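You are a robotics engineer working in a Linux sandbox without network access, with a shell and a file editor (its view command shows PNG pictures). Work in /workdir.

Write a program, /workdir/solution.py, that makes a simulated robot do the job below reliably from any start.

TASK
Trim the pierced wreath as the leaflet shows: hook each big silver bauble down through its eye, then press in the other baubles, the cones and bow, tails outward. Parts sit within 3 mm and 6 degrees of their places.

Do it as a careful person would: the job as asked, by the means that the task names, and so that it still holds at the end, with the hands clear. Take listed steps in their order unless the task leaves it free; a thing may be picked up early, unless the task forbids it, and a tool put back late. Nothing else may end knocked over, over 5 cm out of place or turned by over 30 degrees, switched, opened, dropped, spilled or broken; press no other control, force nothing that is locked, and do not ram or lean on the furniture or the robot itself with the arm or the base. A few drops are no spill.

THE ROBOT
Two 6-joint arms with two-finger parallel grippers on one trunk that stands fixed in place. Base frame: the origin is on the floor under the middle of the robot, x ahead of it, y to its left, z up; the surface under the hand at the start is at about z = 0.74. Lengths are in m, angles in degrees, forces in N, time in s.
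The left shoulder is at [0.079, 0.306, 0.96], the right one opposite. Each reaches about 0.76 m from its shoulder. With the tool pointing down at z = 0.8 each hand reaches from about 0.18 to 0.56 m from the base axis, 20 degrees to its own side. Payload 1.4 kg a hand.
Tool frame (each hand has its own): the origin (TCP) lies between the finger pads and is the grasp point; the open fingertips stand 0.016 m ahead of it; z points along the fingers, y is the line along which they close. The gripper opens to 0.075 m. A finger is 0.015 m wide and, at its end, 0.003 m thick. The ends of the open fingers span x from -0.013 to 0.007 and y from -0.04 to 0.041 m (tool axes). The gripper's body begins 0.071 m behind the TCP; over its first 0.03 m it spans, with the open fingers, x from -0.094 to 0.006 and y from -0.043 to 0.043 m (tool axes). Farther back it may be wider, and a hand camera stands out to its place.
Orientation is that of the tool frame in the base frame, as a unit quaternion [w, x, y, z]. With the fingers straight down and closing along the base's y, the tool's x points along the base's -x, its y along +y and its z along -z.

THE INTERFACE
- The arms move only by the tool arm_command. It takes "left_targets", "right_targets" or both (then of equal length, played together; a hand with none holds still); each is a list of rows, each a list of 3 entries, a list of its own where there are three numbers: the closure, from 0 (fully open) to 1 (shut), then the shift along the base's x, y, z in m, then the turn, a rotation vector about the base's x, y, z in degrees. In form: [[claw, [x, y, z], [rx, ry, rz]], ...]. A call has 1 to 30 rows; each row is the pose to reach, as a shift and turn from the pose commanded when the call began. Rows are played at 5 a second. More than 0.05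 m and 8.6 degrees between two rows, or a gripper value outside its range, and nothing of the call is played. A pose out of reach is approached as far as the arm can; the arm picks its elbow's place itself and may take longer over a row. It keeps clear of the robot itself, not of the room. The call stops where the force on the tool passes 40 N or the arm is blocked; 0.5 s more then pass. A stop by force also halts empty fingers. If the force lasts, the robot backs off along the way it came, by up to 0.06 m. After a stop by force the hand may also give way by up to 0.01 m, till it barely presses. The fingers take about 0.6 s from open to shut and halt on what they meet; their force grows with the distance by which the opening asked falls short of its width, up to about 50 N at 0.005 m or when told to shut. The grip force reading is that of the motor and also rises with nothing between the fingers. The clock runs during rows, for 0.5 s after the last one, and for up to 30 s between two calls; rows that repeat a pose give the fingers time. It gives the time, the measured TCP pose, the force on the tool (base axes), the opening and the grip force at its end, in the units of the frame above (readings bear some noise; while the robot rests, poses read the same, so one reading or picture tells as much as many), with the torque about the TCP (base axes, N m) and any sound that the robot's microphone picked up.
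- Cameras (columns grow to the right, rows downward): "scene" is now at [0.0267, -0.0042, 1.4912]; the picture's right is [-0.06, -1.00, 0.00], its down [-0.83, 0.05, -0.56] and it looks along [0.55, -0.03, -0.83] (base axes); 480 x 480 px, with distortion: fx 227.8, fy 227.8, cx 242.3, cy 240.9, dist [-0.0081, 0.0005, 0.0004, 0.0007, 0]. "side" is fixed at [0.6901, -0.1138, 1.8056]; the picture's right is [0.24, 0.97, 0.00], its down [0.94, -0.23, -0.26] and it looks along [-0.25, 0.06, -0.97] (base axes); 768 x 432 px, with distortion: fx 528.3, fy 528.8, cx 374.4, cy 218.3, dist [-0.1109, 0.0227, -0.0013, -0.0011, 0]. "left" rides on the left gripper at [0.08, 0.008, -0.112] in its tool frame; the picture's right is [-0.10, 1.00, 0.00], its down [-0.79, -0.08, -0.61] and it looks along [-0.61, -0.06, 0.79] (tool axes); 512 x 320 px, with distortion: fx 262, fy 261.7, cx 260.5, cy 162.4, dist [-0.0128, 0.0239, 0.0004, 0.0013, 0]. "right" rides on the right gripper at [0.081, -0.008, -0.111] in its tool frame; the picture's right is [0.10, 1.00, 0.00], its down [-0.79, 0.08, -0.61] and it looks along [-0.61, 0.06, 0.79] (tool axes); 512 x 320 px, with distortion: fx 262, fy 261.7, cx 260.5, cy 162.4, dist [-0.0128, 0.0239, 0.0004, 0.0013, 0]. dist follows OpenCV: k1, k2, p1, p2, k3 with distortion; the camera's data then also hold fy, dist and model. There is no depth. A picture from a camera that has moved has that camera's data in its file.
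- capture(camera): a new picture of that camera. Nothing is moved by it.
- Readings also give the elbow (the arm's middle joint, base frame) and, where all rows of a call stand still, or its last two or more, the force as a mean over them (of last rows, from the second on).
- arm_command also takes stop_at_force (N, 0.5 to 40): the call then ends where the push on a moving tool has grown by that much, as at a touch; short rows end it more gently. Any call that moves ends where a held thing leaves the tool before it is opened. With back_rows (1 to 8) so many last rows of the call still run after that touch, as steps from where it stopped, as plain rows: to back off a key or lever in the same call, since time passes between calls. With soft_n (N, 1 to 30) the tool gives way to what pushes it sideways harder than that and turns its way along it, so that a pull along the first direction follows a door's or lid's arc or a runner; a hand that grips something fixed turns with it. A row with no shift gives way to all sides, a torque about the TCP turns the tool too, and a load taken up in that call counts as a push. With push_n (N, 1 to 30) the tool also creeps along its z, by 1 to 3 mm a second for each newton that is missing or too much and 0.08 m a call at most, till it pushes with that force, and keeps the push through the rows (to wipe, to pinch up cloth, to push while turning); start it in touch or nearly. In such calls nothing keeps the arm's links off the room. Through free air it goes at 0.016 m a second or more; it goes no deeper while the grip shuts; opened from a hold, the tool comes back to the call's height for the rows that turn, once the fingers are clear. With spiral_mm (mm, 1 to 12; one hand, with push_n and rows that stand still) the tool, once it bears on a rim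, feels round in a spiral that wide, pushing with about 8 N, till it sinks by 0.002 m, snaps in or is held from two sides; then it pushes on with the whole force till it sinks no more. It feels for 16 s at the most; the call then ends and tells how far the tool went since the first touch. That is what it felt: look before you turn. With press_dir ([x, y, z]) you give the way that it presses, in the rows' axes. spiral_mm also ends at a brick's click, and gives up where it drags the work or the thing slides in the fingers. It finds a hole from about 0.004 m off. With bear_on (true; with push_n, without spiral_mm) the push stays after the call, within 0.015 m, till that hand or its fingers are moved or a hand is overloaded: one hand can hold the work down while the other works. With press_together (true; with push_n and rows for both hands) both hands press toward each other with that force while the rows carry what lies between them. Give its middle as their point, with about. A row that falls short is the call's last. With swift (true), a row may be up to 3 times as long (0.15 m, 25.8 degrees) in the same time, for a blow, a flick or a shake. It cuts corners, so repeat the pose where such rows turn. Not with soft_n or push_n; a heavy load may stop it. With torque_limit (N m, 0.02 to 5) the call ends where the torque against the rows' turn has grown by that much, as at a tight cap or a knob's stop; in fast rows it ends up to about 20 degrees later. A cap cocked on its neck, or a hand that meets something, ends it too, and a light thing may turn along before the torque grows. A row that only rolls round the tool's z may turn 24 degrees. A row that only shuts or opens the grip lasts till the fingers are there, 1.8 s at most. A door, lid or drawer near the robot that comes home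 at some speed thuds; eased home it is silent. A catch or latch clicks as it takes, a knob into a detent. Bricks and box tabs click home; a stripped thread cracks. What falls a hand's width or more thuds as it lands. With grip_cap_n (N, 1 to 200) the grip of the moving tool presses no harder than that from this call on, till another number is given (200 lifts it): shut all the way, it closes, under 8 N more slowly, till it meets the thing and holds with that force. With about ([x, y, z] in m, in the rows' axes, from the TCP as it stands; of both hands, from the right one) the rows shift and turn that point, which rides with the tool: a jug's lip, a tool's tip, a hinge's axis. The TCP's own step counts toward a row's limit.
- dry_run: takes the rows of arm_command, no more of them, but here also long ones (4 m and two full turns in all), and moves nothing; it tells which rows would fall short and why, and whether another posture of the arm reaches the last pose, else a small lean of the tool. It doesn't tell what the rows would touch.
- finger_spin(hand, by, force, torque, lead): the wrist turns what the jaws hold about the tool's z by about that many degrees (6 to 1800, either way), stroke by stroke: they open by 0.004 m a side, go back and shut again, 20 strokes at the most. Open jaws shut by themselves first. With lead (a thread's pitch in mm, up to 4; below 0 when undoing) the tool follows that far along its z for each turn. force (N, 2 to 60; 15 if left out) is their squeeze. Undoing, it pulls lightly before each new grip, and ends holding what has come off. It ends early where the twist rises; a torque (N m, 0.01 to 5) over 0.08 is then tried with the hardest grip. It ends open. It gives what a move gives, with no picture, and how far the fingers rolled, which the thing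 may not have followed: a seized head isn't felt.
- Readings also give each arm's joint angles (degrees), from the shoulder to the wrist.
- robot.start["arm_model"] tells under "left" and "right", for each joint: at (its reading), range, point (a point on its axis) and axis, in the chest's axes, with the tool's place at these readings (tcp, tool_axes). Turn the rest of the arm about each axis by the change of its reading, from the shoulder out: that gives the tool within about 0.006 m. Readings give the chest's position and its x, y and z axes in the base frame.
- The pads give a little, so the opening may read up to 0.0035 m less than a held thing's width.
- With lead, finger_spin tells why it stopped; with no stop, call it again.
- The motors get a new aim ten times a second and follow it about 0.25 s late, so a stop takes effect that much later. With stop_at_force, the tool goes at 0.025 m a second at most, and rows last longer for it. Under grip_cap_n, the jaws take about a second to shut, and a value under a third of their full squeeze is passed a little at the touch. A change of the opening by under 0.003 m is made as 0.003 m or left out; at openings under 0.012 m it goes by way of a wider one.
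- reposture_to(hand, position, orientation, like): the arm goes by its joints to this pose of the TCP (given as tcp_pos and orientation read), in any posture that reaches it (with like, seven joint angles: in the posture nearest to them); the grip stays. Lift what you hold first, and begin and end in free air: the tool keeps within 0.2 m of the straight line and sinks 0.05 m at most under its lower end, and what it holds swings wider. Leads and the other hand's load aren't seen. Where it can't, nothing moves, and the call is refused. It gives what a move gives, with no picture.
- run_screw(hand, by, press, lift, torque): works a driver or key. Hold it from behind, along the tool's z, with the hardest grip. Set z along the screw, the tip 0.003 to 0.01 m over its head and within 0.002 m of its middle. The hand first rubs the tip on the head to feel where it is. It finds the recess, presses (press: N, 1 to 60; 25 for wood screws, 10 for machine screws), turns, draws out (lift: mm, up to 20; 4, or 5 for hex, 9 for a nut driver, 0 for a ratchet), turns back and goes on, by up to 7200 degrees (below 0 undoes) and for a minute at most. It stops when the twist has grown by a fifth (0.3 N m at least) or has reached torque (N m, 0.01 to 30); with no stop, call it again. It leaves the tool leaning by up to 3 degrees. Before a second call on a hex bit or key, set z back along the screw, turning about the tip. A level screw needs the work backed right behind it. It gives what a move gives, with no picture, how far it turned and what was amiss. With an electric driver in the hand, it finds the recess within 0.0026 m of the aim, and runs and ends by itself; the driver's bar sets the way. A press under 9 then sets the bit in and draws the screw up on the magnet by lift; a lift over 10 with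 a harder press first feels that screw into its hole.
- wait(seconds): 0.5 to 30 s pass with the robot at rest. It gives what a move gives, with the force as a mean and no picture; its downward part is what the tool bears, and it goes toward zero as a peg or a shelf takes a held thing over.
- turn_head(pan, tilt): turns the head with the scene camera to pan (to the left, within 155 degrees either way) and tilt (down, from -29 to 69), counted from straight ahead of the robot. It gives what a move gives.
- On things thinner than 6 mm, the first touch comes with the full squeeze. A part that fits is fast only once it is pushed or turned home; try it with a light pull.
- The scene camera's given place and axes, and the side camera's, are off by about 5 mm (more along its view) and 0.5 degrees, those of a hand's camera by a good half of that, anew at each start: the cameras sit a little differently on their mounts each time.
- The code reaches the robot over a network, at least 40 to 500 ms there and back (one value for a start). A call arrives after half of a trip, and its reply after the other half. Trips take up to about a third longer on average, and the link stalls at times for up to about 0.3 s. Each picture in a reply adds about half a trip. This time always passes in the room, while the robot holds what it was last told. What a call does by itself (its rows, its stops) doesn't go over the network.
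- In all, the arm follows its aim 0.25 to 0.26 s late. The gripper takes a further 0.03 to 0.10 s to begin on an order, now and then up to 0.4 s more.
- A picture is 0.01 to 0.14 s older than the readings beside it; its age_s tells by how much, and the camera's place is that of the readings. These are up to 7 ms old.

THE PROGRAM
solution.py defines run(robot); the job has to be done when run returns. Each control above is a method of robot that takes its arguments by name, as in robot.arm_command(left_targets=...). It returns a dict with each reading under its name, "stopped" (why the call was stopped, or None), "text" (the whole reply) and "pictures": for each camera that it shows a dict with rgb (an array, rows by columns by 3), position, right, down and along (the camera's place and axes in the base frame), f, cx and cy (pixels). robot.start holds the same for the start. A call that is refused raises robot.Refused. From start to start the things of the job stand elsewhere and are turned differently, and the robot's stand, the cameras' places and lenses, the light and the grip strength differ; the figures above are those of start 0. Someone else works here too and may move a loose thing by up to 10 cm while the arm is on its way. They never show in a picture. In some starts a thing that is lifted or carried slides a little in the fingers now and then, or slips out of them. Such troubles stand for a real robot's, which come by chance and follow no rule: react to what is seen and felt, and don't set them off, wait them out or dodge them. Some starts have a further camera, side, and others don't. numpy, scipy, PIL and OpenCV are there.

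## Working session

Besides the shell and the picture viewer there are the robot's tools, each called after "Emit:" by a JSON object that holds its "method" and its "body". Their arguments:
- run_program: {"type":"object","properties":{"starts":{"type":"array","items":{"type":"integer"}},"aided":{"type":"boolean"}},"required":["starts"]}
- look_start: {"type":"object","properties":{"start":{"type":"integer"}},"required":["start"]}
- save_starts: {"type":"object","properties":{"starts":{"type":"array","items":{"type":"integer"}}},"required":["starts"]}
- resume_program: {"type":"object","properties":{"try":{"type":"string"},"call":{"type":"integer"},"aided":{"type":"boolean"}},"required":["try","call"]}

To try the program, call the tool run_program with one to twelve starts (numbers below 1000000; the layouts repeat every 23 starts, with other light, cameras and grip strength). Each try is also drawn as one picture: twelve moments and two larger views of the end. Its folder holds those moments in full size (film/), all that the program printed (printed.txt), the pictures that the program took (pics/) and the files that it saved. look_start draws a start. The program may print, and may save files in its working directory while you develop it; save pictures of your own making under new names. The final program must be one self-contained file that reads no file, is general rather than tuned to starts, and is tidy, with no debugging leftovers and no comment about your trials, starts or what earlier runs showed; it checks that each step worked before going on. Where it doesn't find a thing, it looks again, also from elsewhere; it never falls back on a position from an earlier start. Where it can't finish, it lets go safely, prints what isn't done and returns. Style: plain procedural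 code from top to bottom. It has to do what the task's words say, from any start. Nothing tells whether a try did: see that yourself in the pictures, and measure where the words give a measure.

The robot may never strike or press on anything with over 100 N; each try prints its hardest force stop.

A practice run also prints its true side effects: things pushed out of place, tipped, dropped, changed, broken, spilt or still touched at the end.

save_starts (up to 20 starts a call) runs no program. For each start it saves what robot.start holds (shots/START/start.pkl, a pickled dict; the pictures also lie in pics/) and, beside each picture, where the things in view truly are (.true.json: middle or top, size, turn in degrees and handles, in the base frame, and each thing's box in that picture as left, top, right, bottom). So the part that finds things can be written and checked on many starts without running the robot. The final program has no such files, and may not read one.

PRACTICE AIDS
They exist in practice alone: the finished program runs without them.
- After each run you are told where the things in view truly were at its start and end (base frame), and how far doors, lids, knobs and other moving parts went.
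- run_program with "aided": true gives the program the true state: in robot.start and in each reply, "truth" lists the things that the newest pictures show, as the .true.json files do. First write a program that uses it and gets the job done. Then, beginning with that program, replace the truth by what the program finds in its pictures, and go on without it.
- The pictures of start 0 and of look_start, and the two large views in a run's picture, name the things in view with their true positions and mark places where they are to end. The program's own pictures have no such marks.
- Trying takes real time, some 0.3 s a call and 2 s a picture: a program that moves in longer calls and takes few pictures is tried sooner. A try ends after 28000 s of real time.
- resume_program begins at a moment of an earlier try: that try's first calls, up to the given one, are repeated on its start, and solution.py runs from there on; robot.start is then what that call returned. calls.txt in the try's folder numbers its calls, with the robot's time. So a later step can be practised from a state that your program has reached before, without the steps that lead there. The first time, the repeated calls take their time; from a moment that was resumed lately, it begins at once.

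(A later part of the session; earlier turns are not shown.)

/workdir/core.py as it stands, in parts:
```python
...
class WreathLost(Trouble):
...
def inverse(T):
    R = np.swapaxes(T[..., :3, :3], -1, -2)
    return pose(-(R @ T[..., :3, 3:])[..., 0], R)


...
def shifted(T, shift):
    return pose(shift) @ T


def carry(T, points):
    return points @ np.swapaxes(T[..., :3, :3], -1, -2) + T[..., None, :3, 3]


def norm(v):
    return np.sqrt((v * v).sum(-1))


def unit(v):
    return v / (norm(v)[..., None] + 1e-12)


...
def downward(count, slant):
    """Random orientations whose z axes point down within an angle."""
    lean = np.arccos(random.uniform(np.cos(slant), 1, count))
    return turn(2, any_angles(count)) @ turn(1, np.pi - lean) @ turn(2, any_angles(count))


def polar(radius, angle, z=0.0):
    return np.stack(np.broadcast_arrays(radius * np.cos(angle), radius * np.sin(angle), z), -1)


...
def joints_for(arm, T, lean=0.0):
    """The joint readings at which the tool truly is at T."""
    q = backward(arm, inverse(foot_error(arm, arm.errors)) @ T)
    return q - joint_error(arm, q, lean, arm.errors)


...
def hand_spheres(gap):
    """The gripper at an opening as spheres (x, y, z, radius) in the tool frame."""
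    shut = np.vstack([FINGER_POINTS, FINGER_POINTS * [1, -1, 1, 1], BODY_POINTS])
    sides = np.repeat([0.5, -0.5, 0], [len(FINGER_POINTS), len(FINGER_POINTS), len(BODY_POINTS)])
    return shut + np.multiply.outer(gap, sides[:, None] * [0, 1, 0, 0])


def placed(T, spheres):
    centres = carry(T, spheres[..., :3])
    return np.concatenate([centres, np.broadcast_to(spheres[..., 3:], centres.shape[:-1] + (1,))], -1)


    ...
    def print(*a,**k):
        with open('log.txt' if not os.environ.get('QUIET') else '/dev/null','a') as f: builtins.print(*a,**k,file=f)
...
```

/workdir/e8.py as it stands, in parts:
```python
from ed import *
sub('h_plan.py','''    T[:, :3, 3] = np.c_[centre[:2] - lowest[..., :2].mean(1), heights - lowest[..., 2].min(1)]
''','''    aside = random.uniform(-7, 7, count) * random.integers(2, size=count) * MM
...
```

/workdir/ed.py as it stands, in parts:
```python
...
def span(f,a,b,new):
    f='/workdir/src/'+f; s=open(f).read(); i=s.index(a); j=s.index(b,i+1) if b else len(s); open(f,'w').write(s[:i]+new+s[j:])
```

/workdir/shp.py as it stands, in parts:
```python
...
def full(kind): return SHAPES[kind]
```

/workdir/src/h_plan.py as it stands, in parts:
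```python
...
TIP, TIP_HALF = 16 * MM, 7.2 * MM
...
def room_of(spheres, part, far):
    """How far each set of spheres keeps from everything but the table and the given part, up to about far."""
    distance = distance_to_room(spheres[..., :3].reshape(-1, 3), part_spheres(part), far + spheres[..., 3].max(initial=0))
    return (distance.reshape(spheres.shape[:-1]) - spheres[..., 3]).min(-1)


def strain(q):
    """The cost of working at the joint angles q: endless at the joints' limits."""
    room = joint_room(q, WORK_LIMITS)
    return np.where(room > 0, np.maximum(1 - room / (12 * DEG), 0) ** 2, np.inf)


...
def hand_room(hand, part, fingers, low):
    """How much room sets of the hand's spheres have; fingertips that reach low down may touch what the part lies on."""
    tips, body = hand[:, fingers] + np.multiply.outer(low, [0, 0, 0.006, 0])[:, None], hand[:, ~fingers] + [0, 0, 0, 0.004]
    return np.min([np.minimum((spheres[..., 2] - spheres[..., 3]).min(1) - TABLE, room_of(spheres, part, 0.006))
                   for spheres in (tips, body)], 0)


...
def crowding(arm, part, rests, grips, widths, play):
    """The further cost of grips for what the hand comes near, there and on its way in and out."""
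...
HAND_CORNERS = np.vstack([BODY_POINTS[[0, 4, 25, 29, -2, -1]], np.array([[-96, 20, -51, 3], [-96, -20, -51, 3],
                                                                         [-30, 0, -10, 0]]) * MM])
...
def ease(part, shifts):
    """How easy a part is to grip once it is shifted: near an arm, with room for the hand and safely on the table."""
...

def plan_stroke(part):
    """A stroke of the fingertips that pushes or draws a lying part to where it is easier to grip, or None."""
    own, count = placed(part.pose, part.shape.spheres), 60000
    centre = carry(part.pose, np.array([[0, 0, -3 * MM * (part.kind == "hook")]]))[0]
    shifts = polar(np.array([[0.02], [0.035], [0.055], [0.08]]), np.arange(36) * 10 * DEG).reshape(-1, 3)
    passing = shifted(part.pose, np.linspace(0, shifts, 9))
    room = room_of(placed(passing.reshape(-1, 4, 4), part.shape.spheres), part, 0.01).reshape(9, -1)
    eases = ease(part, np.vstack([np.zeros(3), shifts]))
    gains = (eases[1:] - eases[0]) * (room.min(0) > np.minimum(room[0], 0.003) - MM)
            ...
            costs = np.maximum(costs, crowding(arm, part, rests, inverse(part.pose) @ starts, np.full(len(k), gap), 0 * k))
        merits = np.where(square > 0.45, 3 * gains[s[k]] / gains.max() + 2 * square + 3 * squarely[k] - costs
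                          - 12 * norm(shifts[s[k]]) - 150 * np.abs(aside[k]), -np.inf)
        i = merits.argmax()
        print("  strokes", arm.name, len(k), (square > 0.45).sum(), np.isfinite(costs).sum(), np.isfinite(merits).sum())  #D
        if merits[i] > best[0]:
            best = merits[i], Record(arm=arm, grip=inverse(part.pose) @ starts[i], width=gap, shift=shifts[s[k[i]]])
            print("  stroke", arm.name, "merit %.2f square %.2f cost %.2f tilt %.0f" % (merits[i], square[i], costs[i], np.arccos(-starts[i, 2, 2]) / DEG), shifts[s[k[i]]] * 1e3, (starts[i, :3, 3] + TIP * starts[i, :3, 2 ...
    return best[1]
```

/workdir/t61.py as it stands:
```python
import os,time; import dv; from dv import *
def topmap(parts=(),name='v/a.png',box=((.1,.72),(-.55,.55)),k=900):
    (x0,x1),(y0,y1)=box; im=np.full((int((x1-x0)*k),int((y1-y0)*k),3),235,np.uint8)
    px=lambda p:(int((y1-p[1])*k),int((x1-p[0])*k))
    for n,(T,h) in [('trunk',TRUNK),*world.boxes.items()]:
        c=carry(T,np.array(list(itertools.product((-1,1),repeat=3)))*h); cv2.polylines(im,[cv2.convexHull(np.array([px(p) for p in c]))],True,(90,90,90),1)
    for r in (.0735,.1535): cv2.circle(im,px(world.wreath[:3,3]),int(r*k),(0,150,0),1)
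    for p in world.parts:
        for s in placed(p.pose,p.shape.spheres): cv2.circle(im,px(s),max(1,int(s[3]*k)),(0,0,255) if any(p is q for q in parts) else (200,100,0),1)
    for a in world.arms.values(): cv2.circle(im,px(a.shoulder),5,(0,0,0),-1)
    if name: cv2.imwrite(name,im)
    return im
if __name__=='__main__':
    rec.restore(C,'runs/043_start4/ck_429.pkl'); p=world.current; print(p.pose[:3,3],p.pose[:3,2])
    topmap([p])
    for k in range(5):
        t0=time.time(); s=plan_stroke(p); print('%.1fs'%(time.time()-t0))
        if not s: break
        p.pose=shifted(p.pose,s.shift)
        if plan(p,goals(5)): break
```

```bash
cd /workdir && cat src/i_carry.py
```

```text
# ---------------------------------------------------------------- taking and putting

FIRM_GRIP, LIGHT_GRIP = 35, 8
GIVE = {"hook": 2 * MM}
TURNS_IN_HAND = (0, 9, -9, 18, -18, 30, -30, 44, -44)


def approach(part, leg, gap):
    """Bring the open hand over a part and see from there just where it is; gives the correction to the wreath's frame."""
    arm, goal = leg.arm, part.pose @ leg.grip
    hover = joints_for(arm, shifted(goal, APPROACH * way_out(goal)))
    make_way(arm, hover)
    set_fingers(arm, gap)
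    travel(arm, hover)
    view = look(arm)
    correction = register(view) if is_on_wreath(part.pose) else np.eye(4)
    fit = fit_part(part, [view], part.pose, spring([1.2 * MM, 1.2 * MM, 0.4 * MM], 0.7 * DEG), (6, 4, 3, 2))
    print("  before the grip", difference(fit.pose, part.pose) * np.repeat([1e3, 1 / DEG], 3), fit.met, fit.expected)  #D
    if fit.met.sum() < 0.35 * fit.expected.sum():
        raise Trouble(f"the {part.kind} part has moved")
    part.pose = settled(part.shape, fit.pose)
    return correction


def touch_down(arm, goal):
    """Lower the fingertips onto what lies under the pose goal; if they slide there, do it again and allow for that."""
    aimed = goal
    for attempts_left in (2, 1, 0):
        near = on_arc(arm, aimed, PINCH, 2.5 * MM)
        glide(arm, near)
        steer(arm, near, PINCH, MM, 2 * MM)
        sink(arm, aimed, PINCH)
        bear(arm, -3 * UP, PINCH)
        bear(arm, -getattr(world, "keep", 0) * UP, PINCH)
        slide = miss_at(arm, goal, PINCH)[:3] * [1, 1, 0]
        if norm(slide) < 2 * MM or not attempts_left:
            return
        print("  slid", slide * 1e3)  #D
        glide(arm, shifted(tool_of(arm), 4 * MM * UP))
        aimed = shifted(aimed, slide / 2)


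def reach_in(arm, goal, way, low):
    """Bring the hand into a pose from the given way; where that is low, down till the fingertips touch."""
    ready = short_of(arm, goal, PINCH, 0.022 * way)
    glide(arm, ready, PINCH, 0.008)
    steer(arm, ready, PINCH, 1.5 * MM, 5 * MM)
    if low:
        touch_down(arm, goal)
    else:
        glide(arm, goal)
        steer(arm, goal, PINCH, MM, 2 * MM)
    dev_show(arm, "at grip %s" % (miss_at(arm, goal, PINCH) * np.repeat([1e3, 1 / DEG], 3)))  #D


def is_low(part, leg):
    """Whether the fingertips come down on what the part lies on."""
    return placed(part.pose @ leg.grip, hand_spheres(leg.width))[:, 2].min() - support(part.pose[None, :3, 3])[0][0] < 2 * MM


def is_askew(leg):
    return norm(difference(leg.grip, leg.squared)[3:]) > 3 * DEG


def back_off(arm, width, way):
    """Open the fingers a little beyond a width and draw them back along a way."""
    relax(arm)
    set_fingers(arm, max(arm.gap + 0.002, width) + 2 * RELEASE)
    start = tool_of(arm)
    glide(arm, short_of(arm, start, PINCH, 0.022 * way))
    glide(arm, shifted(start, APPROACH * way), PINCH, 0.008)


def close_on(part, leg, T, way, low):
    """Bring the fingers around a part at the pose T and shut them on it."""
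    arm = leg.arm
    reach_in(arm, T @ leg.grip, way, low)
    off = difference(inverse(tool_of(arm)) @ T, inverse(leg.grip))
    try:
        set_fingers(arm, 0, grip_cap_n=LIGHT_GRIP if is_askew(leg) else FIRM_GRIP)
        dev_show(arm, "closed on %.1f" % (leg.width * 1e3))  #D
        if not leg.width - GIVE.get(part.kind, 0.005) < arm.gap < leg.width + 0.003 + 0.002 * is_askew(leg):
            raise Trouble(f"the {part.kind} part was not gripped as planned")
    except Trouble:
        back_off(arm, leg.width + PLAY, way)
        raise
    part.holder, part.width, part.gap = arm, leg.width, arm.gap
    part.in_hand = nudged(inverse(leg.grip), off * [1, 0, not low, 0, 1, 0])


def take(part, leg):
    """Grip a part as planned; gives the correction from the arm's frame to the wreath's."""
    correction = approach(part, leg, leg.width + 2 * PLAY)
    T = inverse(correction) @ part.pose
    close_on(part, leg, T, way_out(T @ leg.grip), is_low(part, leg))
    return correction


def rake(part, leg):
    """Push or draw a lying part with the fingertips to where it is easier to grip."""
    approach(part, leg, leg.width)
    start, low, way = part.pose @ leg.grip, is_low(part, leg), unit(leg.shift)
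    reach_in(leg.arm, start, way_out(start), low)
    for share in (0.34, 0.67, 1):
        glide(leg.arm, shifted(start, share * (leg.shift + 4 * MM * way) - low * MM * UP), PINCH, 0.004)
    part.pose, end = shifted(part.pose, leg.shift), tool_of(leg.arm)
    dev_show(leg.arm, "raked")  #D
    glide(leg.arm, shifted(end, 0.01 * way_up(end) - 0.003 * way))
    glide(leg.arm, shifted(end, APPROACH * way_up(end)), PINCH, 0.008)


def has_slipped(part):
    """Whether the fingers have closed further on a held part: it may then hang in them any way, or be gone."""
    return abs(part.holder.gap - part.gap) > 0.001 + 0.05 * part.gap


def check_grip(part):
    if has_slipped(part):
        raise Trouble(f"the {part.kind} part has slipped in the fingers")


def set_upright(part):
    """Right a gripped part that leans in a hole: if it were pulled so, it would jam and take the hole along."""
    arm = part.holder
    pivot = carry(part.in_hand, part.shape.marks[:1] + 0.01 * UP)[0]
    lean = np.cross((tool_of(arm) @ part.in_hand)[:3, 2], UP)
    if norm(lean) > 1.5 * DEG:
        goal = nudged(tool_of(arm) @ pose(pivot), np.r_[MM * UP, lean]) @ pose(-pivot)
        glide(arm, goal, pivot)
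        steer(arm, goal, pivot, MM, 3 * MM)


def is_inserted(part):
    """Whether the stem or leg of a held part is in a hole of the wreath."""
    return part.kind != "silver" and depth_of(part, tool_of(part.holder) @ part.in_hand) > 3 * MM


def draw_out(part):
    """Draw a held part straight up from the wreath; if that comes along, put it back and let go."""
    arm, inserted = part.holder, is_inserted(part)
    start, tip = tool_of(arm), carry(part.in_hand, part.shape.marks[:1])[0]
    glide(arm, shifted(start, (depth_of(part, start @ part.in_hand) + 0.01) * UP), tip, 0.003)
    if inserted:
        world.wreath_sure = False
        try:
            register(look(arm))
        except WreathLost:
            glide(arm, start, tip)
            let_go(part)
            raise


def lift(part, leg):
    """Lift a gripped part; if it slips, put it back."""
    arm, standing = part.holder, part.kind != "silver" and part.pose[2, 2] > np.cos(15 * DEG)
    start, tip = tool_of(arm), carry(part.in_hand, part.shape.marks[:1])[0] if standing else PINCH
    if standing:
        set_upright(part)
    upright = tool_of(arm)
    if is_inserted(part):
        draw_out(part)
    try:
        glide(arm, shifted(upright, 0.04 * way_up(upright)), tip, 0.004 if standing else 0.007)
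        if is_askew(leg):
            set_fingers(arm, 0, grip_cap_n=FIRM_GRIP)
            part.gap, part.in_hand = max(arm.gap, part.width - 0.002), inverse(leg.squared)
        check_grip(part)
    except Trouble:
        glide(arm, shifted(start, 0.002 * UP), tip)
        let_go(part)
        raise
    part.presses, part.snapped = 0, False


def clear_of_hand(arm, eyes, points):
    """Whether the line of sight from each eye through each point passes the arm's gripper with a margin."""
    frame = inverse(tool_of(arm))
    eyes, points = carry(frame, eyes)[:, None], carry(frame, points)
    clear = np.ones((len(eyes), len(points)), bool)
    for piece in gripper_pieces(arm.gap) + BODY_PIECES:
        faces = np.unique(ConvexHull(piece).equations.round(5), axis=0)
        slope = (points - eyes) @ faces[:, :3].T + 1e-12
        meets = (2.5 * MM - faces[:, 3] - eyes @ faces[:, :3].T) / slope
        clear &= np.where(slope < 0, meets, 0).max(-1) > np.where(slope > 0, meets, np.inf).min(-1)
    return clear


def watch(part, fit):
    """A picture of a held part's stem, leg or eye from the other hand, across the way in which its fit is doubtful."""
    holder, arm = part.holder, other_arm(part.holder)
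    marks = carry(tool_of(holder) @ part.in_hand, np.linspace(part.shape.marks[0], part.shape.root, 6))
    q, cameras = standpoints(arm, marks[2], 0.14, 0.42, 72 * DEG)
    eyes, earlier = cameras[:, :3, 3], unit(np.array([view.pose[:3, 3] for view in part.views]) - marks[2])
    sights, doubtful = unit(eyes - marks[2]), np.r_[np.linalg.eigh(tip_doubt(part, fit))[1][:, 1], 0]
    across = np.cross(doubtful, unit(marks[0] - marks[-1])) if part.kind != "silver" else UP
    shown = clear_of_hand(holder, eyes, marks) * (0.5 + 0.5 * plain_behind(eyes, marks))
    body = placed(tool_of(holder) @ part.in_hand, part.shape.spheres[part.shape.spheres[:, 3] > 0.01])
    shown *= np.array([in_sight(mark, eyes, body) for mark in marks]).T
    merit = (5 * np.abs(sights @ across) + 4 * np.minimum(norm(sights[:, None] - earlier).min(1), 0.5)
             - norm(eyes - marks[2]) / 0.07)
    best = safe_ones(arm, q, merit + 10 * shown.mean(1), 80)
    covers = np.vstack([body] + part_spheres())
    shown = [(shown[i] * in_sight(eyes[i], marks, covers)).mean() for i in best]
    return look_from_best(arm, q[best], merit[best] + 10 * np.array(shown))


def fit_in_hand(part, views, tool, angles):
    """The best fit of a held part, which may have slid in the fingers or turned about the line between them."""
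    R, free = np.kron(np.eye(2), tool[:3, :3]), 8 * DEG if part.kind in ("red", "gold") or part.width < 0.005 else 2 * DEG
    stiffness = R @ spring([1.5 * MM, 0.4 * MM * views[0].slack, 1.5 * MM], [free, 5 * DEG, free]) @ R.T
    fits, merits = [], []
    for angle in angles:
        turned = pose(PINCH) @ turn(1, angle * DEG) @ pose(-PINCH)
        fits.append(fit := fit_part(part, views, tool @ turned @ part.in_hand, stiffness))
        merits.append(merit_of(part.shape, fit) - abs(angle) / 4)
        if is_certain(part, fit) and angle == 0:
            break
    return fits[np.argmax(merits)]


def tip_doubt(part, fit):
    """The covariance of where a fit has the part's tip, as seen from above."""
    lever = np.c_[np.eye(3), np.cross(np.eye(3), fit.pose[:3, :3] @ part.shape.marks[0]).T][:2]
    return lever @ fit.covariance @ lever.T


def is_certain(part, fit):
    """Whether a fit has clearly met the part's stem, leg or eye, from sides enough to tell where its tip is."""
    return proof_of(part.shape, fit) > 9 and np.linalg.eigvalsh(tip_doubt(part, fit))[1] < (1.1 * MM) ** 2


def accept_in_hand(part, fit, tool):
    """Go by a fit of a held part from now on; if that is poor, the part counts as slipped."""
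    if share_met(fit) < 0.3:
        part.gap = OPENING
        raise Trouble(f"the {part.kind} part is not seen in the fingers")
    part.in_hand = inverse(tool) @ fit.pose


def measure_in_hand(part):
    """See from both hands how a part sits in the fingers; gives the correction from the arm's frame to the wreath's."""
    arm = part.holder
    part.views = [look(arm)]
    correction = register(part.views[0])
    tool = correction @ tool_of(arm)
    fit = fit_in_hand(part, part.views, tool, [0])
    for _ in range(3):
        try:
            part.views.append(view := watch(part, fit))
        except Trouble as trouble:
            print(trouble)
            continue
        register(view)
        fit = fit_in_hand(part, part.views, tool, TURNS_IN_HAND)
        print("  in hand", difference(inverse(tool) @ fit.pose, part.in_hand) * np.repeat([1e3, 1 / DEG], 3), fit.met, fit.expected, "proof %.0f" % proof_of(part.shape, fit), "doubt", np.linalg.eigvalsh(tip_doubt(part, fit)) ** .5 * 1e3, dev_truth(part))  #D
        if is_certain(part, fit):
            break
    dev_mark("hand", part, fit.pose, tool)  #D
    if not world.wreath_sure and not any(view.registered for view in part.views):
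        raise WreathLost("the wreath is not made out")
    accept_in_hand(part, fit, tool)
    return correction


def depth_of(part, rest):
    """How far a part at rest reaches into the wreath."""
    spheres = placed(rest, part.shape.spheres)
    return max(WREATH_TOP - (spheres[:, 2] - spheres[:, 3]).min(), 0) * is_on_wreath(rest)


def spun_to_suit(part, rest):
    """A resting pose of a round part, spun about its axis so that the hand turns least."""
    if part.kind in ROUND:
        R = rest[:3, :3].T @ (tool_of(part.holder) @ part.in_hand)[:3, :3]
        return rest @ turn(2, np.arctan2(R[1, 0] - R[0, 1], R[0, 0] + R[1, 1]))
    return rest


def lower(part, rest, correction):
    """Bring a held part down to its rest; tells whether it went in."""
    arm, depth = part.holder, depth_of(part, rest)
    goal = inverse(correction) @ rest @ inverse(part.in_hand)
    tip = carry(part.in_hand, part.shape.marks[:1] * (part.kind != "silver"))[0]
    loose = part.kind == "silver" or not depth
    mouth = goal if loose else shifted(goal, (depth - MM) * UP)
    if joint_room(joints_for(arm, shifted(goal, np.multiply.outer([-0.003, depth + 0.012], UP)))).min() < 0:
        raise Trouble(f"the {arm.name} arm does not reach down")
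    above = on_arc(arm, mouth, tip, 4.5 * MM)
    ready = short_of(arm, above, tip, 0.008 * UP)
    glide(arm, ready, tip)
    steer(arm, ready, tip, 1.5 * MM, 4 * MM)
    glide(arm, above, tip)
    steer(arm, above, tip)
    dev_show(arm, "above %s" % (miss_at(arm, above, tip) * np.repeat([1e3, 1 / DEG], 3)))  #D
    stays = sink(arm, shifted(mouth, -3 * MM * UP * (not loose)), tip)
    dev_show(arm, "sunk %s stays %.1f" % (miss_at(arm, mouth, tip) * np.repeat([1e3, 1 / DEG], 3), stays * 1e3))  #D
    if loose:
        bear(arm, -3 * UP * (depth > 0), tip)
        dev_show(arm, "bears %s" % (miss_at(arm, goal, tip) * np.repeat([1e3, 1 / DEG], 3)))  #D
        return -miss_at(arm, goal, tip)[2] < 3 * MM
    for force in (2, 4, 7):
        if stays < 1.5 * MM:
            glide(arm, shifted(tool_of(arm), miss_at(arm, goal, tip)[2] * UP), tip, 0.003)
        bear(arm, -force * UP, tip)
        dev_show(arm, "bears %.1f %s" % (force, miss_at(arm, goal, tip) * np.repeat([1e3, 1 / DEG], 3)))  #D
        stays = -miss_at(arm, mouth, tip)[2] + 3 * MM
        if norm(miss_at(arm, goal, tip)[:2]) > 6 * MM:
            return False
        if -miss_at(arm, goal, tip)[2] < 0.45 * depth:
            return True
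    return False


def press(part, arm, point):
    """Press down harder and harder till something snaps home."""
    for force in (8, 14, 20, 26, 32):
        if "snap" not in world.heard and not part.snapped:
            bear(arm, -force * UP, point)
            dev_show(arm, "press %d" % force)  #D
    relax(arm)
    part.presses += 1


def has_snapped(part, place):
    """Whether a part was heard to snap home; it then counts as placed, unless it is to be turned a certain way."""
    part.snapped |= "snap" in world.heard
    if part.snapped and part.kind != "bow":
        part.place = place
    return part.snapped


def let_go(part):
    arm = part.holder
    part.pose, part.holder = tool_of(arm) @ part.in_hand, None
    back_off(arm, part.width, way_out(tool_of(arm)))


def hand_over(part, taker):
    """Pass a held part to the other hand, which takes it as planned."""
    giver, arm, width = part.holder, taker.arm, part.width
    meeting = plan_meeting(part, taker)
    make_way(giver, meeting)
    travel(giver, meeting)
    check_grip(part)
    tool = tool_of(giver)
    set_fingers(arm, taker.width + 2 * PLAY)
    travel(arm, joints_for(arm, tool @ part.in_hand @ taker.grip @ pose(-STANDOFF * UP)))
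    part.views = [look(giver), look(arm)]
    part.views[1].slack = 4
    fit = fit_in_hand(part, part.views, tool, TURNS_IN_HAND)
    print("  to pass", difference(inverse(tool) @ fit.pose, part.in_hand) * np.repeat([1e3, 1 / DEG], 3), fit.met, fit.expected, "proof %.0f" % proof_of(part.shape, fit), dev_truth(part))  #D
    dev_mark("pass", part, fit.pose, tool)  #D
    accept_in_hand(part, fit, tool)
    if room_between((part.in_hand @ taker.grip)[None], np.array([width]), np.array([taker.width]))[0] < MM:
        raise Trouble(f"the {part.kind} part has moved in the fingers")
    part.views[1].slack = 0.3
    T = fit_part(part, part.views[1:], fit.pose, spring(1.5 * MM, 0.3 * DEG), (6, 4, 3, 2)).pose
    close_on(part, taker, T, -(T @ taker.grip)[:3, 2], False)
    back_off(giver, width, -tool[:3, 2])


def check_eye(hook, place):
    """Make sure in the pictures of a held hook that the eye of the bauble in a place still lies over the hole."""
    bauble, home = part_at(place), goals(place)[0]
    fit = fit_part(bauble, hook.views, home, spring(MM, [3 * DEG, 3 * DEG, 10 * DEG]))
    off, proof = carry(fit.pose, bauble.shape.marks)[0] - carry(home, bauble.shape.marks)[0], proof_of(bauble.shape, fit)
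    print("  eye", off * 1e3, fit.met, fit.expected, "proof %.0f" % proof)  #D
    gone = fit.met[0] < 0.4 * fit.expected[0] - 10 or proof < -14
    if (gone or proof > 9 and norm(off[:2]) > 3.5 * MM) and not bauble.doubted:
        bauble.doubted, bauble.place = True, None
        set_down(hook)
        raise Trouble("the silver bauble's eye is not over the hole")


def put(part, leg, place):
    """Carry a held part to its next rest on the way to a place, and leave it there."""
    arm = part.holder
    for _ in range(4):
        if leg.taker:
            return hand_over(part, leg.taker)
        depth = depth_of(part, leg.rest)
        hover = joints_for(arm, shifted(leg.rest, (depth + 0.016) * UP) @ inverse(part.in_hand))
        make_way(arm, hover)
        travel(arm, hover)
        check_grip(part)
        correction = measure_in_hand(part) if depth else np.eye(4)
        leg.rest = spun_to_suit(part, leg.rest)
        if norm(difference(inverse(correction) @ leg.rest, tool_of(arm) @ part.in_hand)[3:]) < 5 * DEG:
            break
        leg = plan(part, goals(place)) or leg
    else:
        raise Trouble(f"the {part.kind} part keeps turning in the fingers")
    if leg.home and part.kind == "hook":
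        check_eye(part, place - 3)
    world.heard = ""
    if not lower(part, shifted(leg.rest, leg.lift * UP), correction):
        relax(arm)
        draw_out(part)
        raise Trouble(f"the {part.kind} part does not go in")
    if leg.home and not leg.lift and part.kind != "silver":
        press(part, arm, carry(part.in_hand, part.shape.marks[:1])[0])
    home = leg.home and has_snapped(part, place)
    print("  left at", difference(correction @ tool_of(arm) @ part.in_hand, leg.rest) * np.repeat([1e3, 1 / DEG], 3))  #D
    let_go(part)
    part.pose, part.failures = shifted(leg.rest, leg.lift * UP * (leg.home and not home)), 0


def turn_home(part, place, correction):
    """Turn a gripped part that already stands in its place till it is as it should be, and press it home."""
    arm, pivot = part.holder, carry(part.in_hand, part.shape.marks[:1] * [1, 1, 0.5] * (part.kind != "silver"))[0]
    rest = nearest_goal(part, place)
    goal = inverse(correction) @ rest @ inverse(part.in_hand)
    level = shifted(goal, (MM - miss_at(arm, goal, pivot)[2]) * UP)
    world.heard = ""
    glide(arm, level, pivot)
    steer(arm, level, pivot, MM, 3 * MM)
    dev_show(arm, "turned %s" % (miss_at(arm, goal, pivot) * np.repeat([1e3, 1 / DEG], 3)))  #D
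    bear(arm, -3 * UP, pivot)
    if part.kind != "silver":
        press(part, arm, pivot)
        has_snapped(part, place)
    let_go(part)
    part.pose = rest


def set_down(part):
    """Leave a held part on a free spot of the table, however it is held; a ball inside the ring, where it cannot roll off."""
    if is_inserted(part):
        return let_go(part)
    arm, count = part.holder, 2000
    T = np.concatenate([turn(2, any_angles(count)) @ tool_of(arm), downward(count, 40 * DEG)])
    inside = np.arange(2 * count) % 4 < 1
    T[:, :2, 3] = world.wreath[:2, 3] + random.uniform([-0.2, -0.4], [0.15, 0.3], (2 * count, 2)) * (1 - 0.9 * inside[:, None])
    spheres = placed(T, np.vstack([hand_spheres(arm.gap + 0.008), load_spheres(arm)]))
    drop = (spheres[..., 2] - spheres[..., 3]).min(1) - TABLE - 0.003
    T[:, 2, 3], spheres[..., 2] = T[:, 2, 3] - drop, spheres[..., 2] - drop[:, None]
    centres = (T @ part.in_hand)[:, :3, 3]
    heights, within = support(centres)
    q, hover = joints_for(arm, T), joints_for(arm, shifted(T, APPROACH * UP))
    room = np.min([room_of(spheres, part, 0.02), within / 3, link_room(arm, q, part)], 0) - (heights > TABLE)
    effort = strain(q) + strain(hover) + joint_distance(arm.q, np.nan_to_num(q)) / 4 - inside * (part.shape.radius > 0)
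    best = np.argmax(np.minimum(room, 0.02) - 10 * np.maximum(0.004 - room, 0) - 0.5 * centres[:, 2] - effort / 100)
    make_way(arm, hover[best])
    travel(arm, hover[best])
    glide(arm, T[best])
    let_go(part)
    part.pose[2, 3] = min(part.pose[2, 3], TABLE + part.shape.core + 0.005)


def poke(part, place):
    """Press a part that stands in its place home with the fingertips."""
    rest = nearest_goal(part, place)
    leg = plan_poke(part, rest)
    arm, correction = leg.arm, approach(part, leg, leg.width)
    T = inverse(correction) @ part.pose
    point = carry(inverse(leg.grip), np.array([POKES[part.kind][0]]) * MM)[0]
    goal = pose(carry(T @ leg.grip, point[None])[0], (rest @ leg.grip)[:3, :3]) @ pose(-point)
    near = on_arc(arm, goal, point, 3.5 * MM)
    ready = short_of(arm, near, point, 0.012 * UP)
    glide(arm, ready, point, 0.008)
    steer(arm, ready, point, 1.5 * MM, 4 * MM)
    glide(arm, near, point)
    steer(arm, near, point, MM, 2 * MM)
    world.heard = ""
    dev_show(arm, "poke from %s" % (miss_at(arm, goal, point) * np.repeat([1e3, 1 / DEG], 3)))  #D
    sink(arm, goal, point)
    bear(arm, -3 * UP, point)
    press(part, arm, point)
    if has_snapped(part, place):
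        part.pose = rest
    glide(arm, shifted(tool_of(arm), 0.015 * UP))
    glide(arm, shifted(goal, APPROACH * UP), PINCH, 0.008)
```

```bash
cd /workdir && cat src/j_job.py; cat src/g_hands.py
```

```text
# ---------------------------------------------------------------- the job

def set_up():
    """Calibrate the arms and find everything on the table."""
    start_arms()
    for attempts_left in range(3, -1, -1):
        try:
            for arm in world.arms.values():
                park(arm)
            find_leaflet(glance_at_wreath())
            calibrate()
            break
        except Trouble as trouble:
            print(trouble)
            if not attempts_left:
                raise
    search_table(world.arms.values())


def stands_in(part, place):
    """Whether a part stands in the hole of a place, at whatever depth."""
    mouth = carry(world.wreath, polar(HOLE_CIRCLE, PLACES[place][1] * DEG)[None])
    if part.kind == "silver":
        return norm(part.pose[:3, 3] - goals(place)[0, :3, 3]) < 4 * MM
    along = carry(inverse(part.pose), mouth)[0] - part.shape.marks[0]
    return part.pose[2, 2] > np.cos(25 * DEG) and norm(along[:2]) < 4 * MM and along[2] > MM


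def off_seat(part, place):
    """How far a part is from its place sideways and in height, whichever way it is turned."""
    local = carry(inverse(world.wreath), part.pose[None, :3, 3])[0] - polar(HOLE_CIRCLE, PLACES[place][1] * DEG)
    return np.abs([norm(local[:2]), local[2]] - np.array(SEATS[part.kind])[::2] * MM)


def is_fast(part, place):
    """Whether a part has been pressed or hooked into a place, so that the wreath would come along with it."""
    fixed = part_at(place + 3) if part.kind == "silver" else part.presses or part.snapped
    return bool(fixed) and off_seat(part, place).max() < 4 * MM


def is_home(part, place):
    off = difference(part.pose, nearest_goal(part, place))
    if part.kind == "silver":
        return norm(off[:3]) < 3 * MM and norm(off[3:]) < (5 if is_fast(part, place) or world.steps[place] > 5 else 4) * DEG
    seated = is_fast(part, place) and (part.snapped or off_seat(part, place)[1] < 2 * MM)
    return seated and (part.kind != "bow" or abs(off[5]) < 3.5 * DEG)


def is_lying(part):
    """Whether a part lies loose on the table or a board, not in a hole."""
    spheres = placed(part.pose, part.shape.spheres)
    return not is_on_wreath(part.pose) and (spheres[:, 2] - spheres[:, 3]).min() > support(part.pose[None, :3, 3])[0][0] - 3 * MM


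def free_parts(place):
    """The parts that may go to a place: of its kind and not in another place of that kind."""
    kind = PLACES[place][0]
    others = [other for other, (host, _) in enumerate(PLACES) if host == kind != "silver" and other != place]
    return [part for part in world.parts if part.kind == kind and part.place is None
            and (part.holder or not any(stands_in(part, other) for other in others))]


def choose_part(place):
    """The part to go on with for a place: the one in hand, else the nearest that has not given trouble."""
    kind, goal = PLACES[place][0], goals(place)[0]
    if missing(kind) and not any(part.holder or part.failures < 5 for part in free_parts(place)):
        world.steps[place] += 3
        search_table(world.arms.values())
    if not free_parts(place):
        raise Trouble(f"no {kind} part is to be found")
    return min(free_parts(place), key=lambda part: (part.holder is None, not stands_in(part, place), part.failures // 5,
                                                    part is not world.current, norm(part.pose[:3, 3] - goal[:3, 3])))


def find_way(part, ends):
    """The next leg toward one of the poses ends, or None; the grips are drawn by chance, so a second search may find one."""
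    return plan(part, ends) or plan(part, ends)


def go_on_with_held(part, place):
    if leg := not has_slipped(part) and not is_inserted(part) and find_way(part, goals(place)):
        put(part, leg, place)
    else:
        set_down(part)


def drive_home(part, place):
    """Press on a part that stands in its place, or grip it there to turn and press it."""
    rest = nearest_goal(part, place)
    if part.kind != "silver" and abs(difference(part.pose, rest)[5]) < 3.5 * DEG and (part.failures + part.presses) % 3 < 2:
        return poke(part, place)
    leg = find_way(part, rest[None])
    if not leg or not leg.home:
        raise Trouble(f"there is no room to grip the {part.kind} part in its place")
    turn_home(part, place, take(part, leg))


def advance(place):
    """Take the next step toward filling a place."""
    part = world.current = choose_part(place)
    if part.holder:
        return go_on_with_held(part, place)
    if not examine(part) or not is_new(part):
        forget(part)
        adopt_parts(part.views, 2)
        raise Trouble(f"the {part.kind} part is not where it was")
    off = difference(part.pose, nearest_goal(part, place))
    print("  off", off * np.repeat([1e3, 1 / DEG], 3), stands_in(part, place), is_fast(part, place))  #D
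    dev_mark("seen", part, part.pose)  #D
    if is_home(part, place):
        part.place = place
        return
    if not any(part is free for free in free_parts(place)):
        return
    started = part.kind != "silver" and stands_in(part, place) and part.presses < 4 and norm(off[3:]) < 40 * DEG
    if started or is_fast(part, place):
        return drive_home(part, place)
    check_neighbours(part)
    leg = find_way(part, goals(place))
    if is_lying(part) and part.strokes < 7 and (leg is None or part.failures > 2 + 2 * part.strokes):
        part.strokes += 1
        if stroke := plan_stroke(part):
            return rake(part, stroke)
    if leg is None:
        raise Trouble(f"there is no way to bring the {part.kind} part to its place")
    take(part, leg)
    lift(part, leg)
    put(part, leg, place)


def fill(place, patience):
    """Work on a place till its part is home or so many steps have been spent on it."""
    while not part_at(place) and world.steps[place] < patience and (PLACES[place][0] != "hook" or part_at(place - 3)):
        print("STEP place", place, "n", world.robot.n, "t %.0f" % world.robot.clock)  #D
        world.steps[place] += 1
        try:
            try:
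                advance(place)
                world.wreath_sure = False
            except WreathLost as trouble:
                print(trouble)
                find_wreath_again()
        except Trouble as trouble:
            print(trouble)
            if world.current:
                world.current.failures += 1
        dev_checkpoint()  #D
    free_hands()
    for part in world.parts:
        part.views = []


def free_hands():
    """Set down whatever is held, or let it go where it is if there is no way to a free spot."""
    for part in world.parts:
        for way in (set_down, set_down, set_down, let_go):
            try:
                if part.holder:
                    way(part)
            except Trouble as trouble:
                print(trouble)


def inspect():
    """Look over the wreath; a part that does not show as it should has to be looked at closely."""
    views = []
    for arm in [*world.arms.values()] * 2:
        views.append(look_at_wreath(arm, 0.24, 0.34))
        register(views[-1])
    for part in world.parts:
        if part.place is not None:
            home = nearest_goal(part, part.place)
            fit = fit_part(part, views, home, spring(1.5 * MM, 3 * DEG), (4, 3, 2, 2))
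            off = difference(fit.pose, home)
            print("  inspect", part.place, part.kind, off * np.repeat([1e3, 1 / DEG], 3), fit.met, fit.expected)  #D
            if fit.met.sum() < 0.35 * fit.expected.sum() or norm(off[:3]) > 3 * MM or norm(off[3:]) > 5 * DEG:
                part.place = None


def trim(count, patiences=(12, 20)):
    """Fill the first so many places in their order, and go over those again that are left."""
    for patience in patiences:
        for place in range(count):
            fill(place, patience)


def do_job():
    for count in (3, 6, len(PLACES)):
        trim(count)
    try:
        inspect()
    except WreathLost:
        find_wreath_again()
        inspect()
    trim(len(PLACES), [24])


def run(robot):
    world.robot = robot
    try:
        set_up()
        do_job()
    except Trouble as trouble:
        print(trouble)
    finish()


def finish():
    """Get the hands clear and tell what is left undone."""
    free_hands()
    for arm in world.arms.values():
        try:
            park(arm)
        except Trouble as trouble:
            print(trouble)
    for place, (kind, angle) in enumerate(PLACES):
        if not part_at(place):
            print(f"Not done: the {kind} part at {angle:.0f} degrees on the wreath.")


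# ---------------------------------------------------------------- fine moves

# Joints stick and then slip, the elbow by several millimetres, so near the work it is kept still.
JOINT_SETS = np.array(list(itertools.product((False, True), repeat=6)))[1:]
SLIP = np.array([0.06, 0.15, 0.4, 0.14, 0.17, 0.12])
SHOULDER, ELBOW = np.eye(6)[1], np.eye(6)[2]
PINCH = np.array([0, 0, 0.01])


def way_up(T):
    """Straight up from a pose, or slanting forward where the trunk hangs over it."""
    return unit(UP + np.multiply.outer(between(T[..., 0, 3], 0.23, 0.19), [0.7, 0, 0]))


def way_out(T):
    """The steepest direction in which the open fingers at the tool pose T can leave what lies between them."""
    return unit(way_up(T) - T[..., :3, 1] * (T[..., :3, 1] * way_up(T)).sum(-1, keepdims=True))


def creep(arm, waypoints):
    """Pass through close joint waypoints. Moving joints are led by their friction, which is learnt on the spot;
    the aims of the others are put in the middle of it, so that they do not slip."""
    goal = waypoints[-1]
    moving = np.abs(goal - arm.q) > 0.03 * DEG
    way = (np.sign(goal - arm.q) * moving).astype(int)
    goal, joints = goal + 0.8 * (way - arm.lean) * moving * UNLOADED * BACKLASH, np.arange(6)
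    lead = friction_lag(arm, goal, way * [1.1, 1.15, 1, 1, 0.9, 0.9]) + arm.leads[way, joints]
    aims = [arm.aim]
    for q in [*waypoints[:-1], goal]:
        aims += ramp(arm, aims[-1], np.where(moving, q, arm.q) + lead, 0.4)
    play(arm, aims[1:] + aims[-1:] * 3)
    arm.way = way
    arm.leads[way, joints] += np.clip(0.8 * (goal - arm.q), -0.3 * DEG, 0.5 * DEG) * moving


def miss_at(arm, goal, point):
    """The step from the tool to the pose goal, taken at a point that is given in the tool frame."""
    return difference(goal @ pose(point), tool_of(arm) @ pose(point))


def leverage(arm, q, point):
    """How a point of the tool moves and turns with each joint."""
    return jacobian(arm, q, carry(true_tool(arm, q), point[None])[0])


def steer(arm, goal, point, across=0.6 * MM, along=2 * MM):
    """Bring a point of the tool finely to a pose, moving only the joints that are worth it.
    It may miss by so much across and along the arc on which the shoulder moves it."""
    arc = unit(leverage(arm, arm.q, point)[:3, 1])
    weights = np.eye(6) * 2 / DEG
    weights[:3, :3] = 2 * (np.eye(3) / across + np.outer(arc, arc) * (1 / along - 1 / across))
    for _ in range(10):
        miss = weights @ miss_at(arm, goal, point)
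        if norm(miss[:3]) < 2 and norm(miss[3:]) < 3.5:
            return True
        A = weights @ leverage(arm, arm.q, point) * DEG
        parts = A * JOINT_SETS[:, None, :]
        steps = np.linalg.solve(np.swapaxes(parts, 1, 2) @ parts + 2 * np.eye(6), (miss @ parts)[..., None])[..., 0]
        costs = ((steps @ A.T - miss) ** 2).sum(1) + 2 * (steps ** 2).sum(1) + JOINT_SETS @ (SLIP ** 2 * (A ** 2).sum(0))
        creep(arm, [arm.q + steps[costs.argmin()] * DEG])
    return False


def elbow_still(arm, q, goal, point):
    """Joint angles near q, with the same elbow, that put a point of the tool where the pose goal has it."""
    weights = np.repeat([1 / (0.3 * MM), 1 / DEG], 3)
    for _ in range(4):
        miss = difference(goal @ pose(point), true_tool(arm, q, arm.lean) @ pose(point)) * weights
        q = q + np.linalg.lstsq(leverage(arm, q, point) * weights[:, None] * (1 - ELBOW), miss, rcond=None)[0]
    return q, norm(miss)


def glide(arm, goal, point=PINCH, step=0.005):
    """Move a point of the tool on a straight line to a pose nearby, with the elbow still if that will do."""
    start = tool_of(arm) @ pose(point)
    change = difference(goal @ pose(point), start)
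    count = int(max(norm(change[:3]) / step, norm(change[3:]) * 0.1 / step)) + 1
    poses = nudged(start, np.linspace(0, 1, count + 1)[:, None] * change) @ pose(-point)
    if elbow_still(arm, arm.q, goal, point)[1] < 1.6:
        line = np.array([elbow_still(arm, arm.q, T, point)[0] for T in poses])
    else:
        line = joints_for(arm, poses, arm.lean)
    if joint_room(line).min() < -DEG:
        raise Trouble(f"the {arm.name} arm cannot go straight on")
    creep(arm, line[1:] - line[0] + arm.q)


def short_of(arm, goal, point, shift):
    """The pose, off the pose goal by a shift, from which the tool gets there with the elbow still."""
    q, turned = elbow_still(arm, joints_for(arm, goal, arm.lean), shifted(goal, shift), point)
    return true_tool(arm, q, arm.lean) if turned < 4 and joint_room(q) > 0 else shifted(goal, shift)


def on_arc(arm, goal, point, rise):
    """The pose, higher than the pose goal by rise, from which the shoulder alone lowers the tool there."""
    q = joints_for(arm, goal, arm.lean)
    return true_tool(arm, q + SHOULDER * rise / leverage(arm, q, point)[2, 1], arm.lean)


def sink(arm, goal, point):
    """Lower the tool by the shoulder alone, gently, to the height of the pose goal; gives how far it stays above."""
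    for _ in range(3):
        above = -miss_at(arm, goal, point)[2]
        if above > 0.4 * MM:
            creep(arm, [arm.q - SHOULDER * above / leverage(arm, arm.q, point)[2, 1]])
    return -miss_at(arm, goal, point)[2]


def bear(arm, force, point):
    """Press with a force at a point of the tool, by aiming as far beyond as the soft joints need."""
    give = leverage(arm, arm.q, point)[:3].T @ force / STIFFNESS
    arm.way, arm.leads = np.zeros(6), np.minimum(np.abs(arm.leads), 0.3 * DEG) * np.sign(arm.leads)
    aim = np.clip(arm.q + give + friction_lag(arm, arm.q, np.clip(give / DEG, -1, 1)), *LIMITS)
    aims = ramp(arm, arm.aim, aim, 0.3)
    play(arm, aims + aims[-1:] * 3)


def relax(arm):
    """Take all force off the tool."""
    bear(arm, np.zeros(3), np.zeros(3))
```

```bash
cd /workdir && timeout 500 python3 t61.py; tail -20 log.txt 2>/dev/null; cat t42.py; cat t18.py | head -40
```

```text
[0.25 0.34 0.74] [ 0.72 -0.7  -0.  ]
  strokes left 700 696 0 0
  strokes right 138 136 0 0
1.6s
from t18 import *
import resource,io
def short(s): return s
for s in map(int,sys.argv[1].split(',')):
    layout(s,0)
    for a in world.arms.values(): a.q=a.park
    for place in range(15):
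        kind=PLACES[place][0]; g=goals(place)[0]
        P=[p for p in world.parts if p.kind==kind and p.place is None]
        if not P: continue
        p=min(P,key=lambda p:norm(p.pose[:3,3]-g[:3,3]))
        if kind in sys.argv[2]:
            for k in range(4):
                L=[]; C.print=lambda *a:L.append(' '.join(map(str,a))); t=time.time(); leg=find_way(p,place); x=''
                if leg and leg.taker:
                    p.holder,p.in_hand=leg.arm,inverse(leg.squared)
                    try: q=plan_meeting(p,leg.taker)
                    except Trouble as e: x='NO MEETING'
                    p.holder=None
                import re
                T=re.sub(r"edges \d+ legs|plan cost|[' ]|np.float64",'',L[-1]); cost=float(L[-1].split()[2]) if leg else 99
                if cost>float(sys.argv[3]) or x or len(L)>1: say(s,place,kind,np.round(p.pose[:2,3],2),T,x,'2nd'*(leg is not None and len(L)>1),'%.0fs'%(time.time()-t))
                if leg: break
                try: L=plan_stroke(p); p.pose=shifted(p.pose,L.shift)
                except Trouble as t: say(s,place,'FAILED',t); break
        p.place=place; p.pose=g
from dv import *
rec.restore(C,f'runs/016_start10/ck.pkl')
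O=pickle.load(open('v/layouts2.pkl','rb'))
def layout(s,upto):
    L,world.wreath,world.boxes,E=O[s]; world.floor=TABLE; [setattr(world.arms[n],"errors",e) for n,e in E.items()]; world.parts=[new_part(*x) for x in L]
    for place,(kind,ang) in enumerate(PLACES[:upto]):
        p=[p for p in world.parts if p.kind==kind and p.place is None][0]; p.place=place; p.pose=goals(place)[0]
if __name__=='__main__':
  for s in (10,0,3):
    layout(s,3); p=[p for p in world.parts if p.kind=='hook'][0]
    R=stations(p); G,W=sample_grips(p.shape); G=G[W>.015]; W=W[W>.015]
    ang=np.arctan2(-G[:,2,2],np.abs(G[:,1,2]))/DEG   # tilt toward the legs when lying
    cam=np.sign(-G[:,2,0]*0+G[:,2,0])  # camera on the bead's side
    for name,sel in (('up',R[:,2,2]>.9),('lying table',(R[:,2,2]<.1)&(R[:,2,3]<.76)),('lying board',(R[:,2,2]<.1)&(R[:,2,3]>.76))):
        Q=R[sel][:120]
        for arm in world.arms.values():
            r,g=np.indices((len(Q),len(G))).reshape(2,-1); T=Q[r]@G[g]; ok=(T[:,2,2]<-.3)&np.isfinite(strain(joints_for(arm,T))); r,g=r[ok],g[ok]
            c=crowding(arm,p,Q[r],G[g],W[g],np.full(len(g),PLAY)); f=np.isfinite(c)
            for sg in (1,-1):
                m=cam[g]==sg
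                print(s,name,len(Q),arm.name,sg,'reach',np.histogram(ang[g][m],np.arange(20,75,5))[0],'free',np.histogram(ang[g][m&f],np.arange(20,75,5))[0])
```

View /workdir/v/a.png

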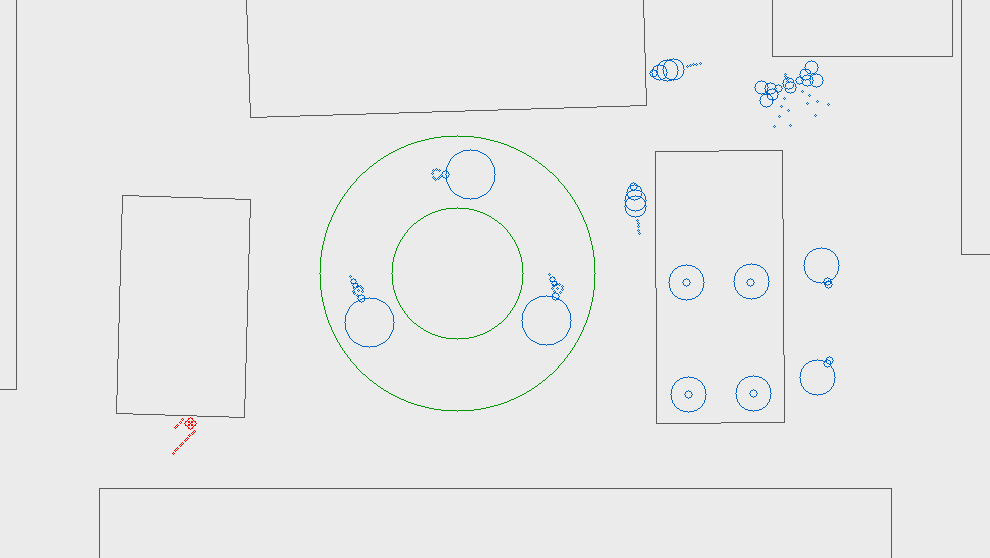

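```bash
cd /workdir && python3 - <<'E'
from ed import *
span('h_plan.py','def plan_stroke(part):','    return best[1]','''def first_touches(part, T, tips, ways):
    """How far fingertips go along ways from the tool poses T till they meet a part, and how squarely they meet it."""
    own = placed(part.pose, part.shape.spheres)
    offsets = (own[:, :3] - carry(T, tips[:, :3])[:, :, None]).reshape(len(T), len(tips) * len(own), 3)
    radii, along = (tips[:, 3:] + own[:, 3] + MM).ravel(), (offsets * ways[:, None]).sum(-1)
    chord = np.sqrt(np.maximum(radii ** 2 - (offsets ** 2).sum(-1) + along ** 2, 0))
    meets = np.where(chord > 0, along - chord, 1)
    return meets.min(1), ((chord / radii) * (meets < meets.min(1, keepdims=True) + 2 * MM)).max(1)


def plan_stroke(part):
    """A stroke of the fingertips that pushes or draws a lying part to where it is easier to grip, or None."""
    own, count = placed(part.pose, part.shape.spheres), 60000
    centre = carry(part.pose, np.array([[0, 0, -3 * MM * (part.kind == "hook")]]))[0]
    shifts = polar(np.array([[0.02], [0.035], [0.055], [0.08]]), np.arange(36) * 10 * DEG).reshape(-1, 3)
    passing = shifted(part.pose, np.linspace(0, shifts, 9))
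    room = room_of(placed(passing.reshape(-1, 4, 4), part.shape.spheres), part, 0.01).reshape(9, -1)
    eases = ease(part, np.vstack([np.zeros(3), shifts]))
    gains = (eases[1:] - eases[0]) * (room.min(0) > np.minimum(room[0], 0.003) - MM)
    if gains.max() < 0.004:
        return None
    s = random.choice(np.flatnonzero(gains > 0.15 * gains.max()), count)
    ways, gap = unit(shifts[s]), 0.013 * (part.kind in ("red", "gold"))
    T = downward(count, 68 * DEG)
    tips = hand_spheres(gap)[hand_spheres(0)[:, 2] > -0.025]
    ground, top = (own[:, 2] - own[:, 3]).min(), (own[:, 2] + own[:, 3]).max()
    heights = ground + (top - ground) * random.uniform(0.1, 0.7, count) * (part.kind != "hook")
    facing = np.abs((T[:, :3, 1] * ways).sum(1))
    lowest = carry(T, tips[tips[:, 2] == TIP, :3])
    aside = random.uniform(-9, 9, count) * random.integers(2, size=count) * MM
    T[:, :3, 3] = np.c_[centre[:2] - lowest[..., :2].mean(1), heights - lowest[..., 2].min(1)] + np.cross(ways, UP) * aside[:, None]
    merits = 3 * gains[s] / gains.max() + 3 * (1 - facing if gap else facing) - 12 * norm(shifts[s]) - 150 * np.abs(aside)
    best = (-np.inf, None)
    for arm in world.arms.values():
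        k = np.flatnonzero(np.isfinite(strain(joints_for(arm, shifted(T, -0.012 * ways)))))
        k = k[hand_room(placed(T[k], HAND_CORNERS), part, HAND_CORNERS[:, 2] > -0.04, k < 0) > 0][:5000]
        reach, square = np.concatenate([first_touches(part, T[some], tips, ways[some]) for some in np.array_split(k, 10)], 1)
        starts = shifted(T[k], ways[k] * (reach[:, None] - 3 * MM))
        free = (square > 0.45) & (room_of(placed(shifted(starts, 0.006 * UP * (part.kind == "hook")), tips), part, 0.006) > MM)
        some = np.flatnonzero(free)[np.argsort(random.uniform(0, 2, free.sum()) - merits[k[free]])[:500]]
        costs, grips = np.zeros(len(some)), inverse(part.pose) @ starts[some]
        for share in (0, 0.33, 0.67, 1):
            rests = shifted(part.pose, shifts[s[k[some]]] * share)
            costs = np.maximum(costs, crowding(arm, part, rests, grips, np.full(len(some), gap), 0 * some))
        print("  strokes", arm.name, len(k), free.sum(), np.isfinite(costs).sum())  #D
        for i, merit, grip in zip(k[some], merits[k[some]] + 2 * square[some] - costs, grips):
            if merit > best[0]:
                best = merit, Record(arm=arm, grip=grip, width=gap, shift=shifts[s[i]])
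    if best[1]:  #D
        print("  stroke", best[1].arm.name, "merit %.2f tilt %.0f" % (best[0], np.arccos(-(part.pose @ best[1].grip)[2, 2]) / DEG), best[1].shift * 1e3)  #D
''')
E
grep -n "return best\[1\]" src/h_plan.py; tail -5 src/h_plan.py; cat ed.py
```

```text
466:    return best[1]
            if merit > best[0]:
                best = merit, Record(arm=arm, grip=grip, width=gap, shift=shifts[s[i]])
    if best[1]:  #D
        print("  stroke", best[1].arm.name, "merit %.2f tilt %.0f" % (best[0], np.arccos(-(part.pose @ best[1].grip)[2, 2]) / DEG), best[1].shift * 1e3)  #D
    return best[1]
def sub(f,a,b):
    f='/workdir/src/'+f; s=open(f).read(); assert s.count(a)==1,(f,a,s.count(a)); open(f,'w').write(s.replace(a,b))
def span(f,a,b,new):
    f='/workdir/src/'+f; s=open(f).read(); i=s.index(a); j=s.index(b,i+1) if b else len(s); open(f,'w').write(s[:i]+new+s[j:])
```

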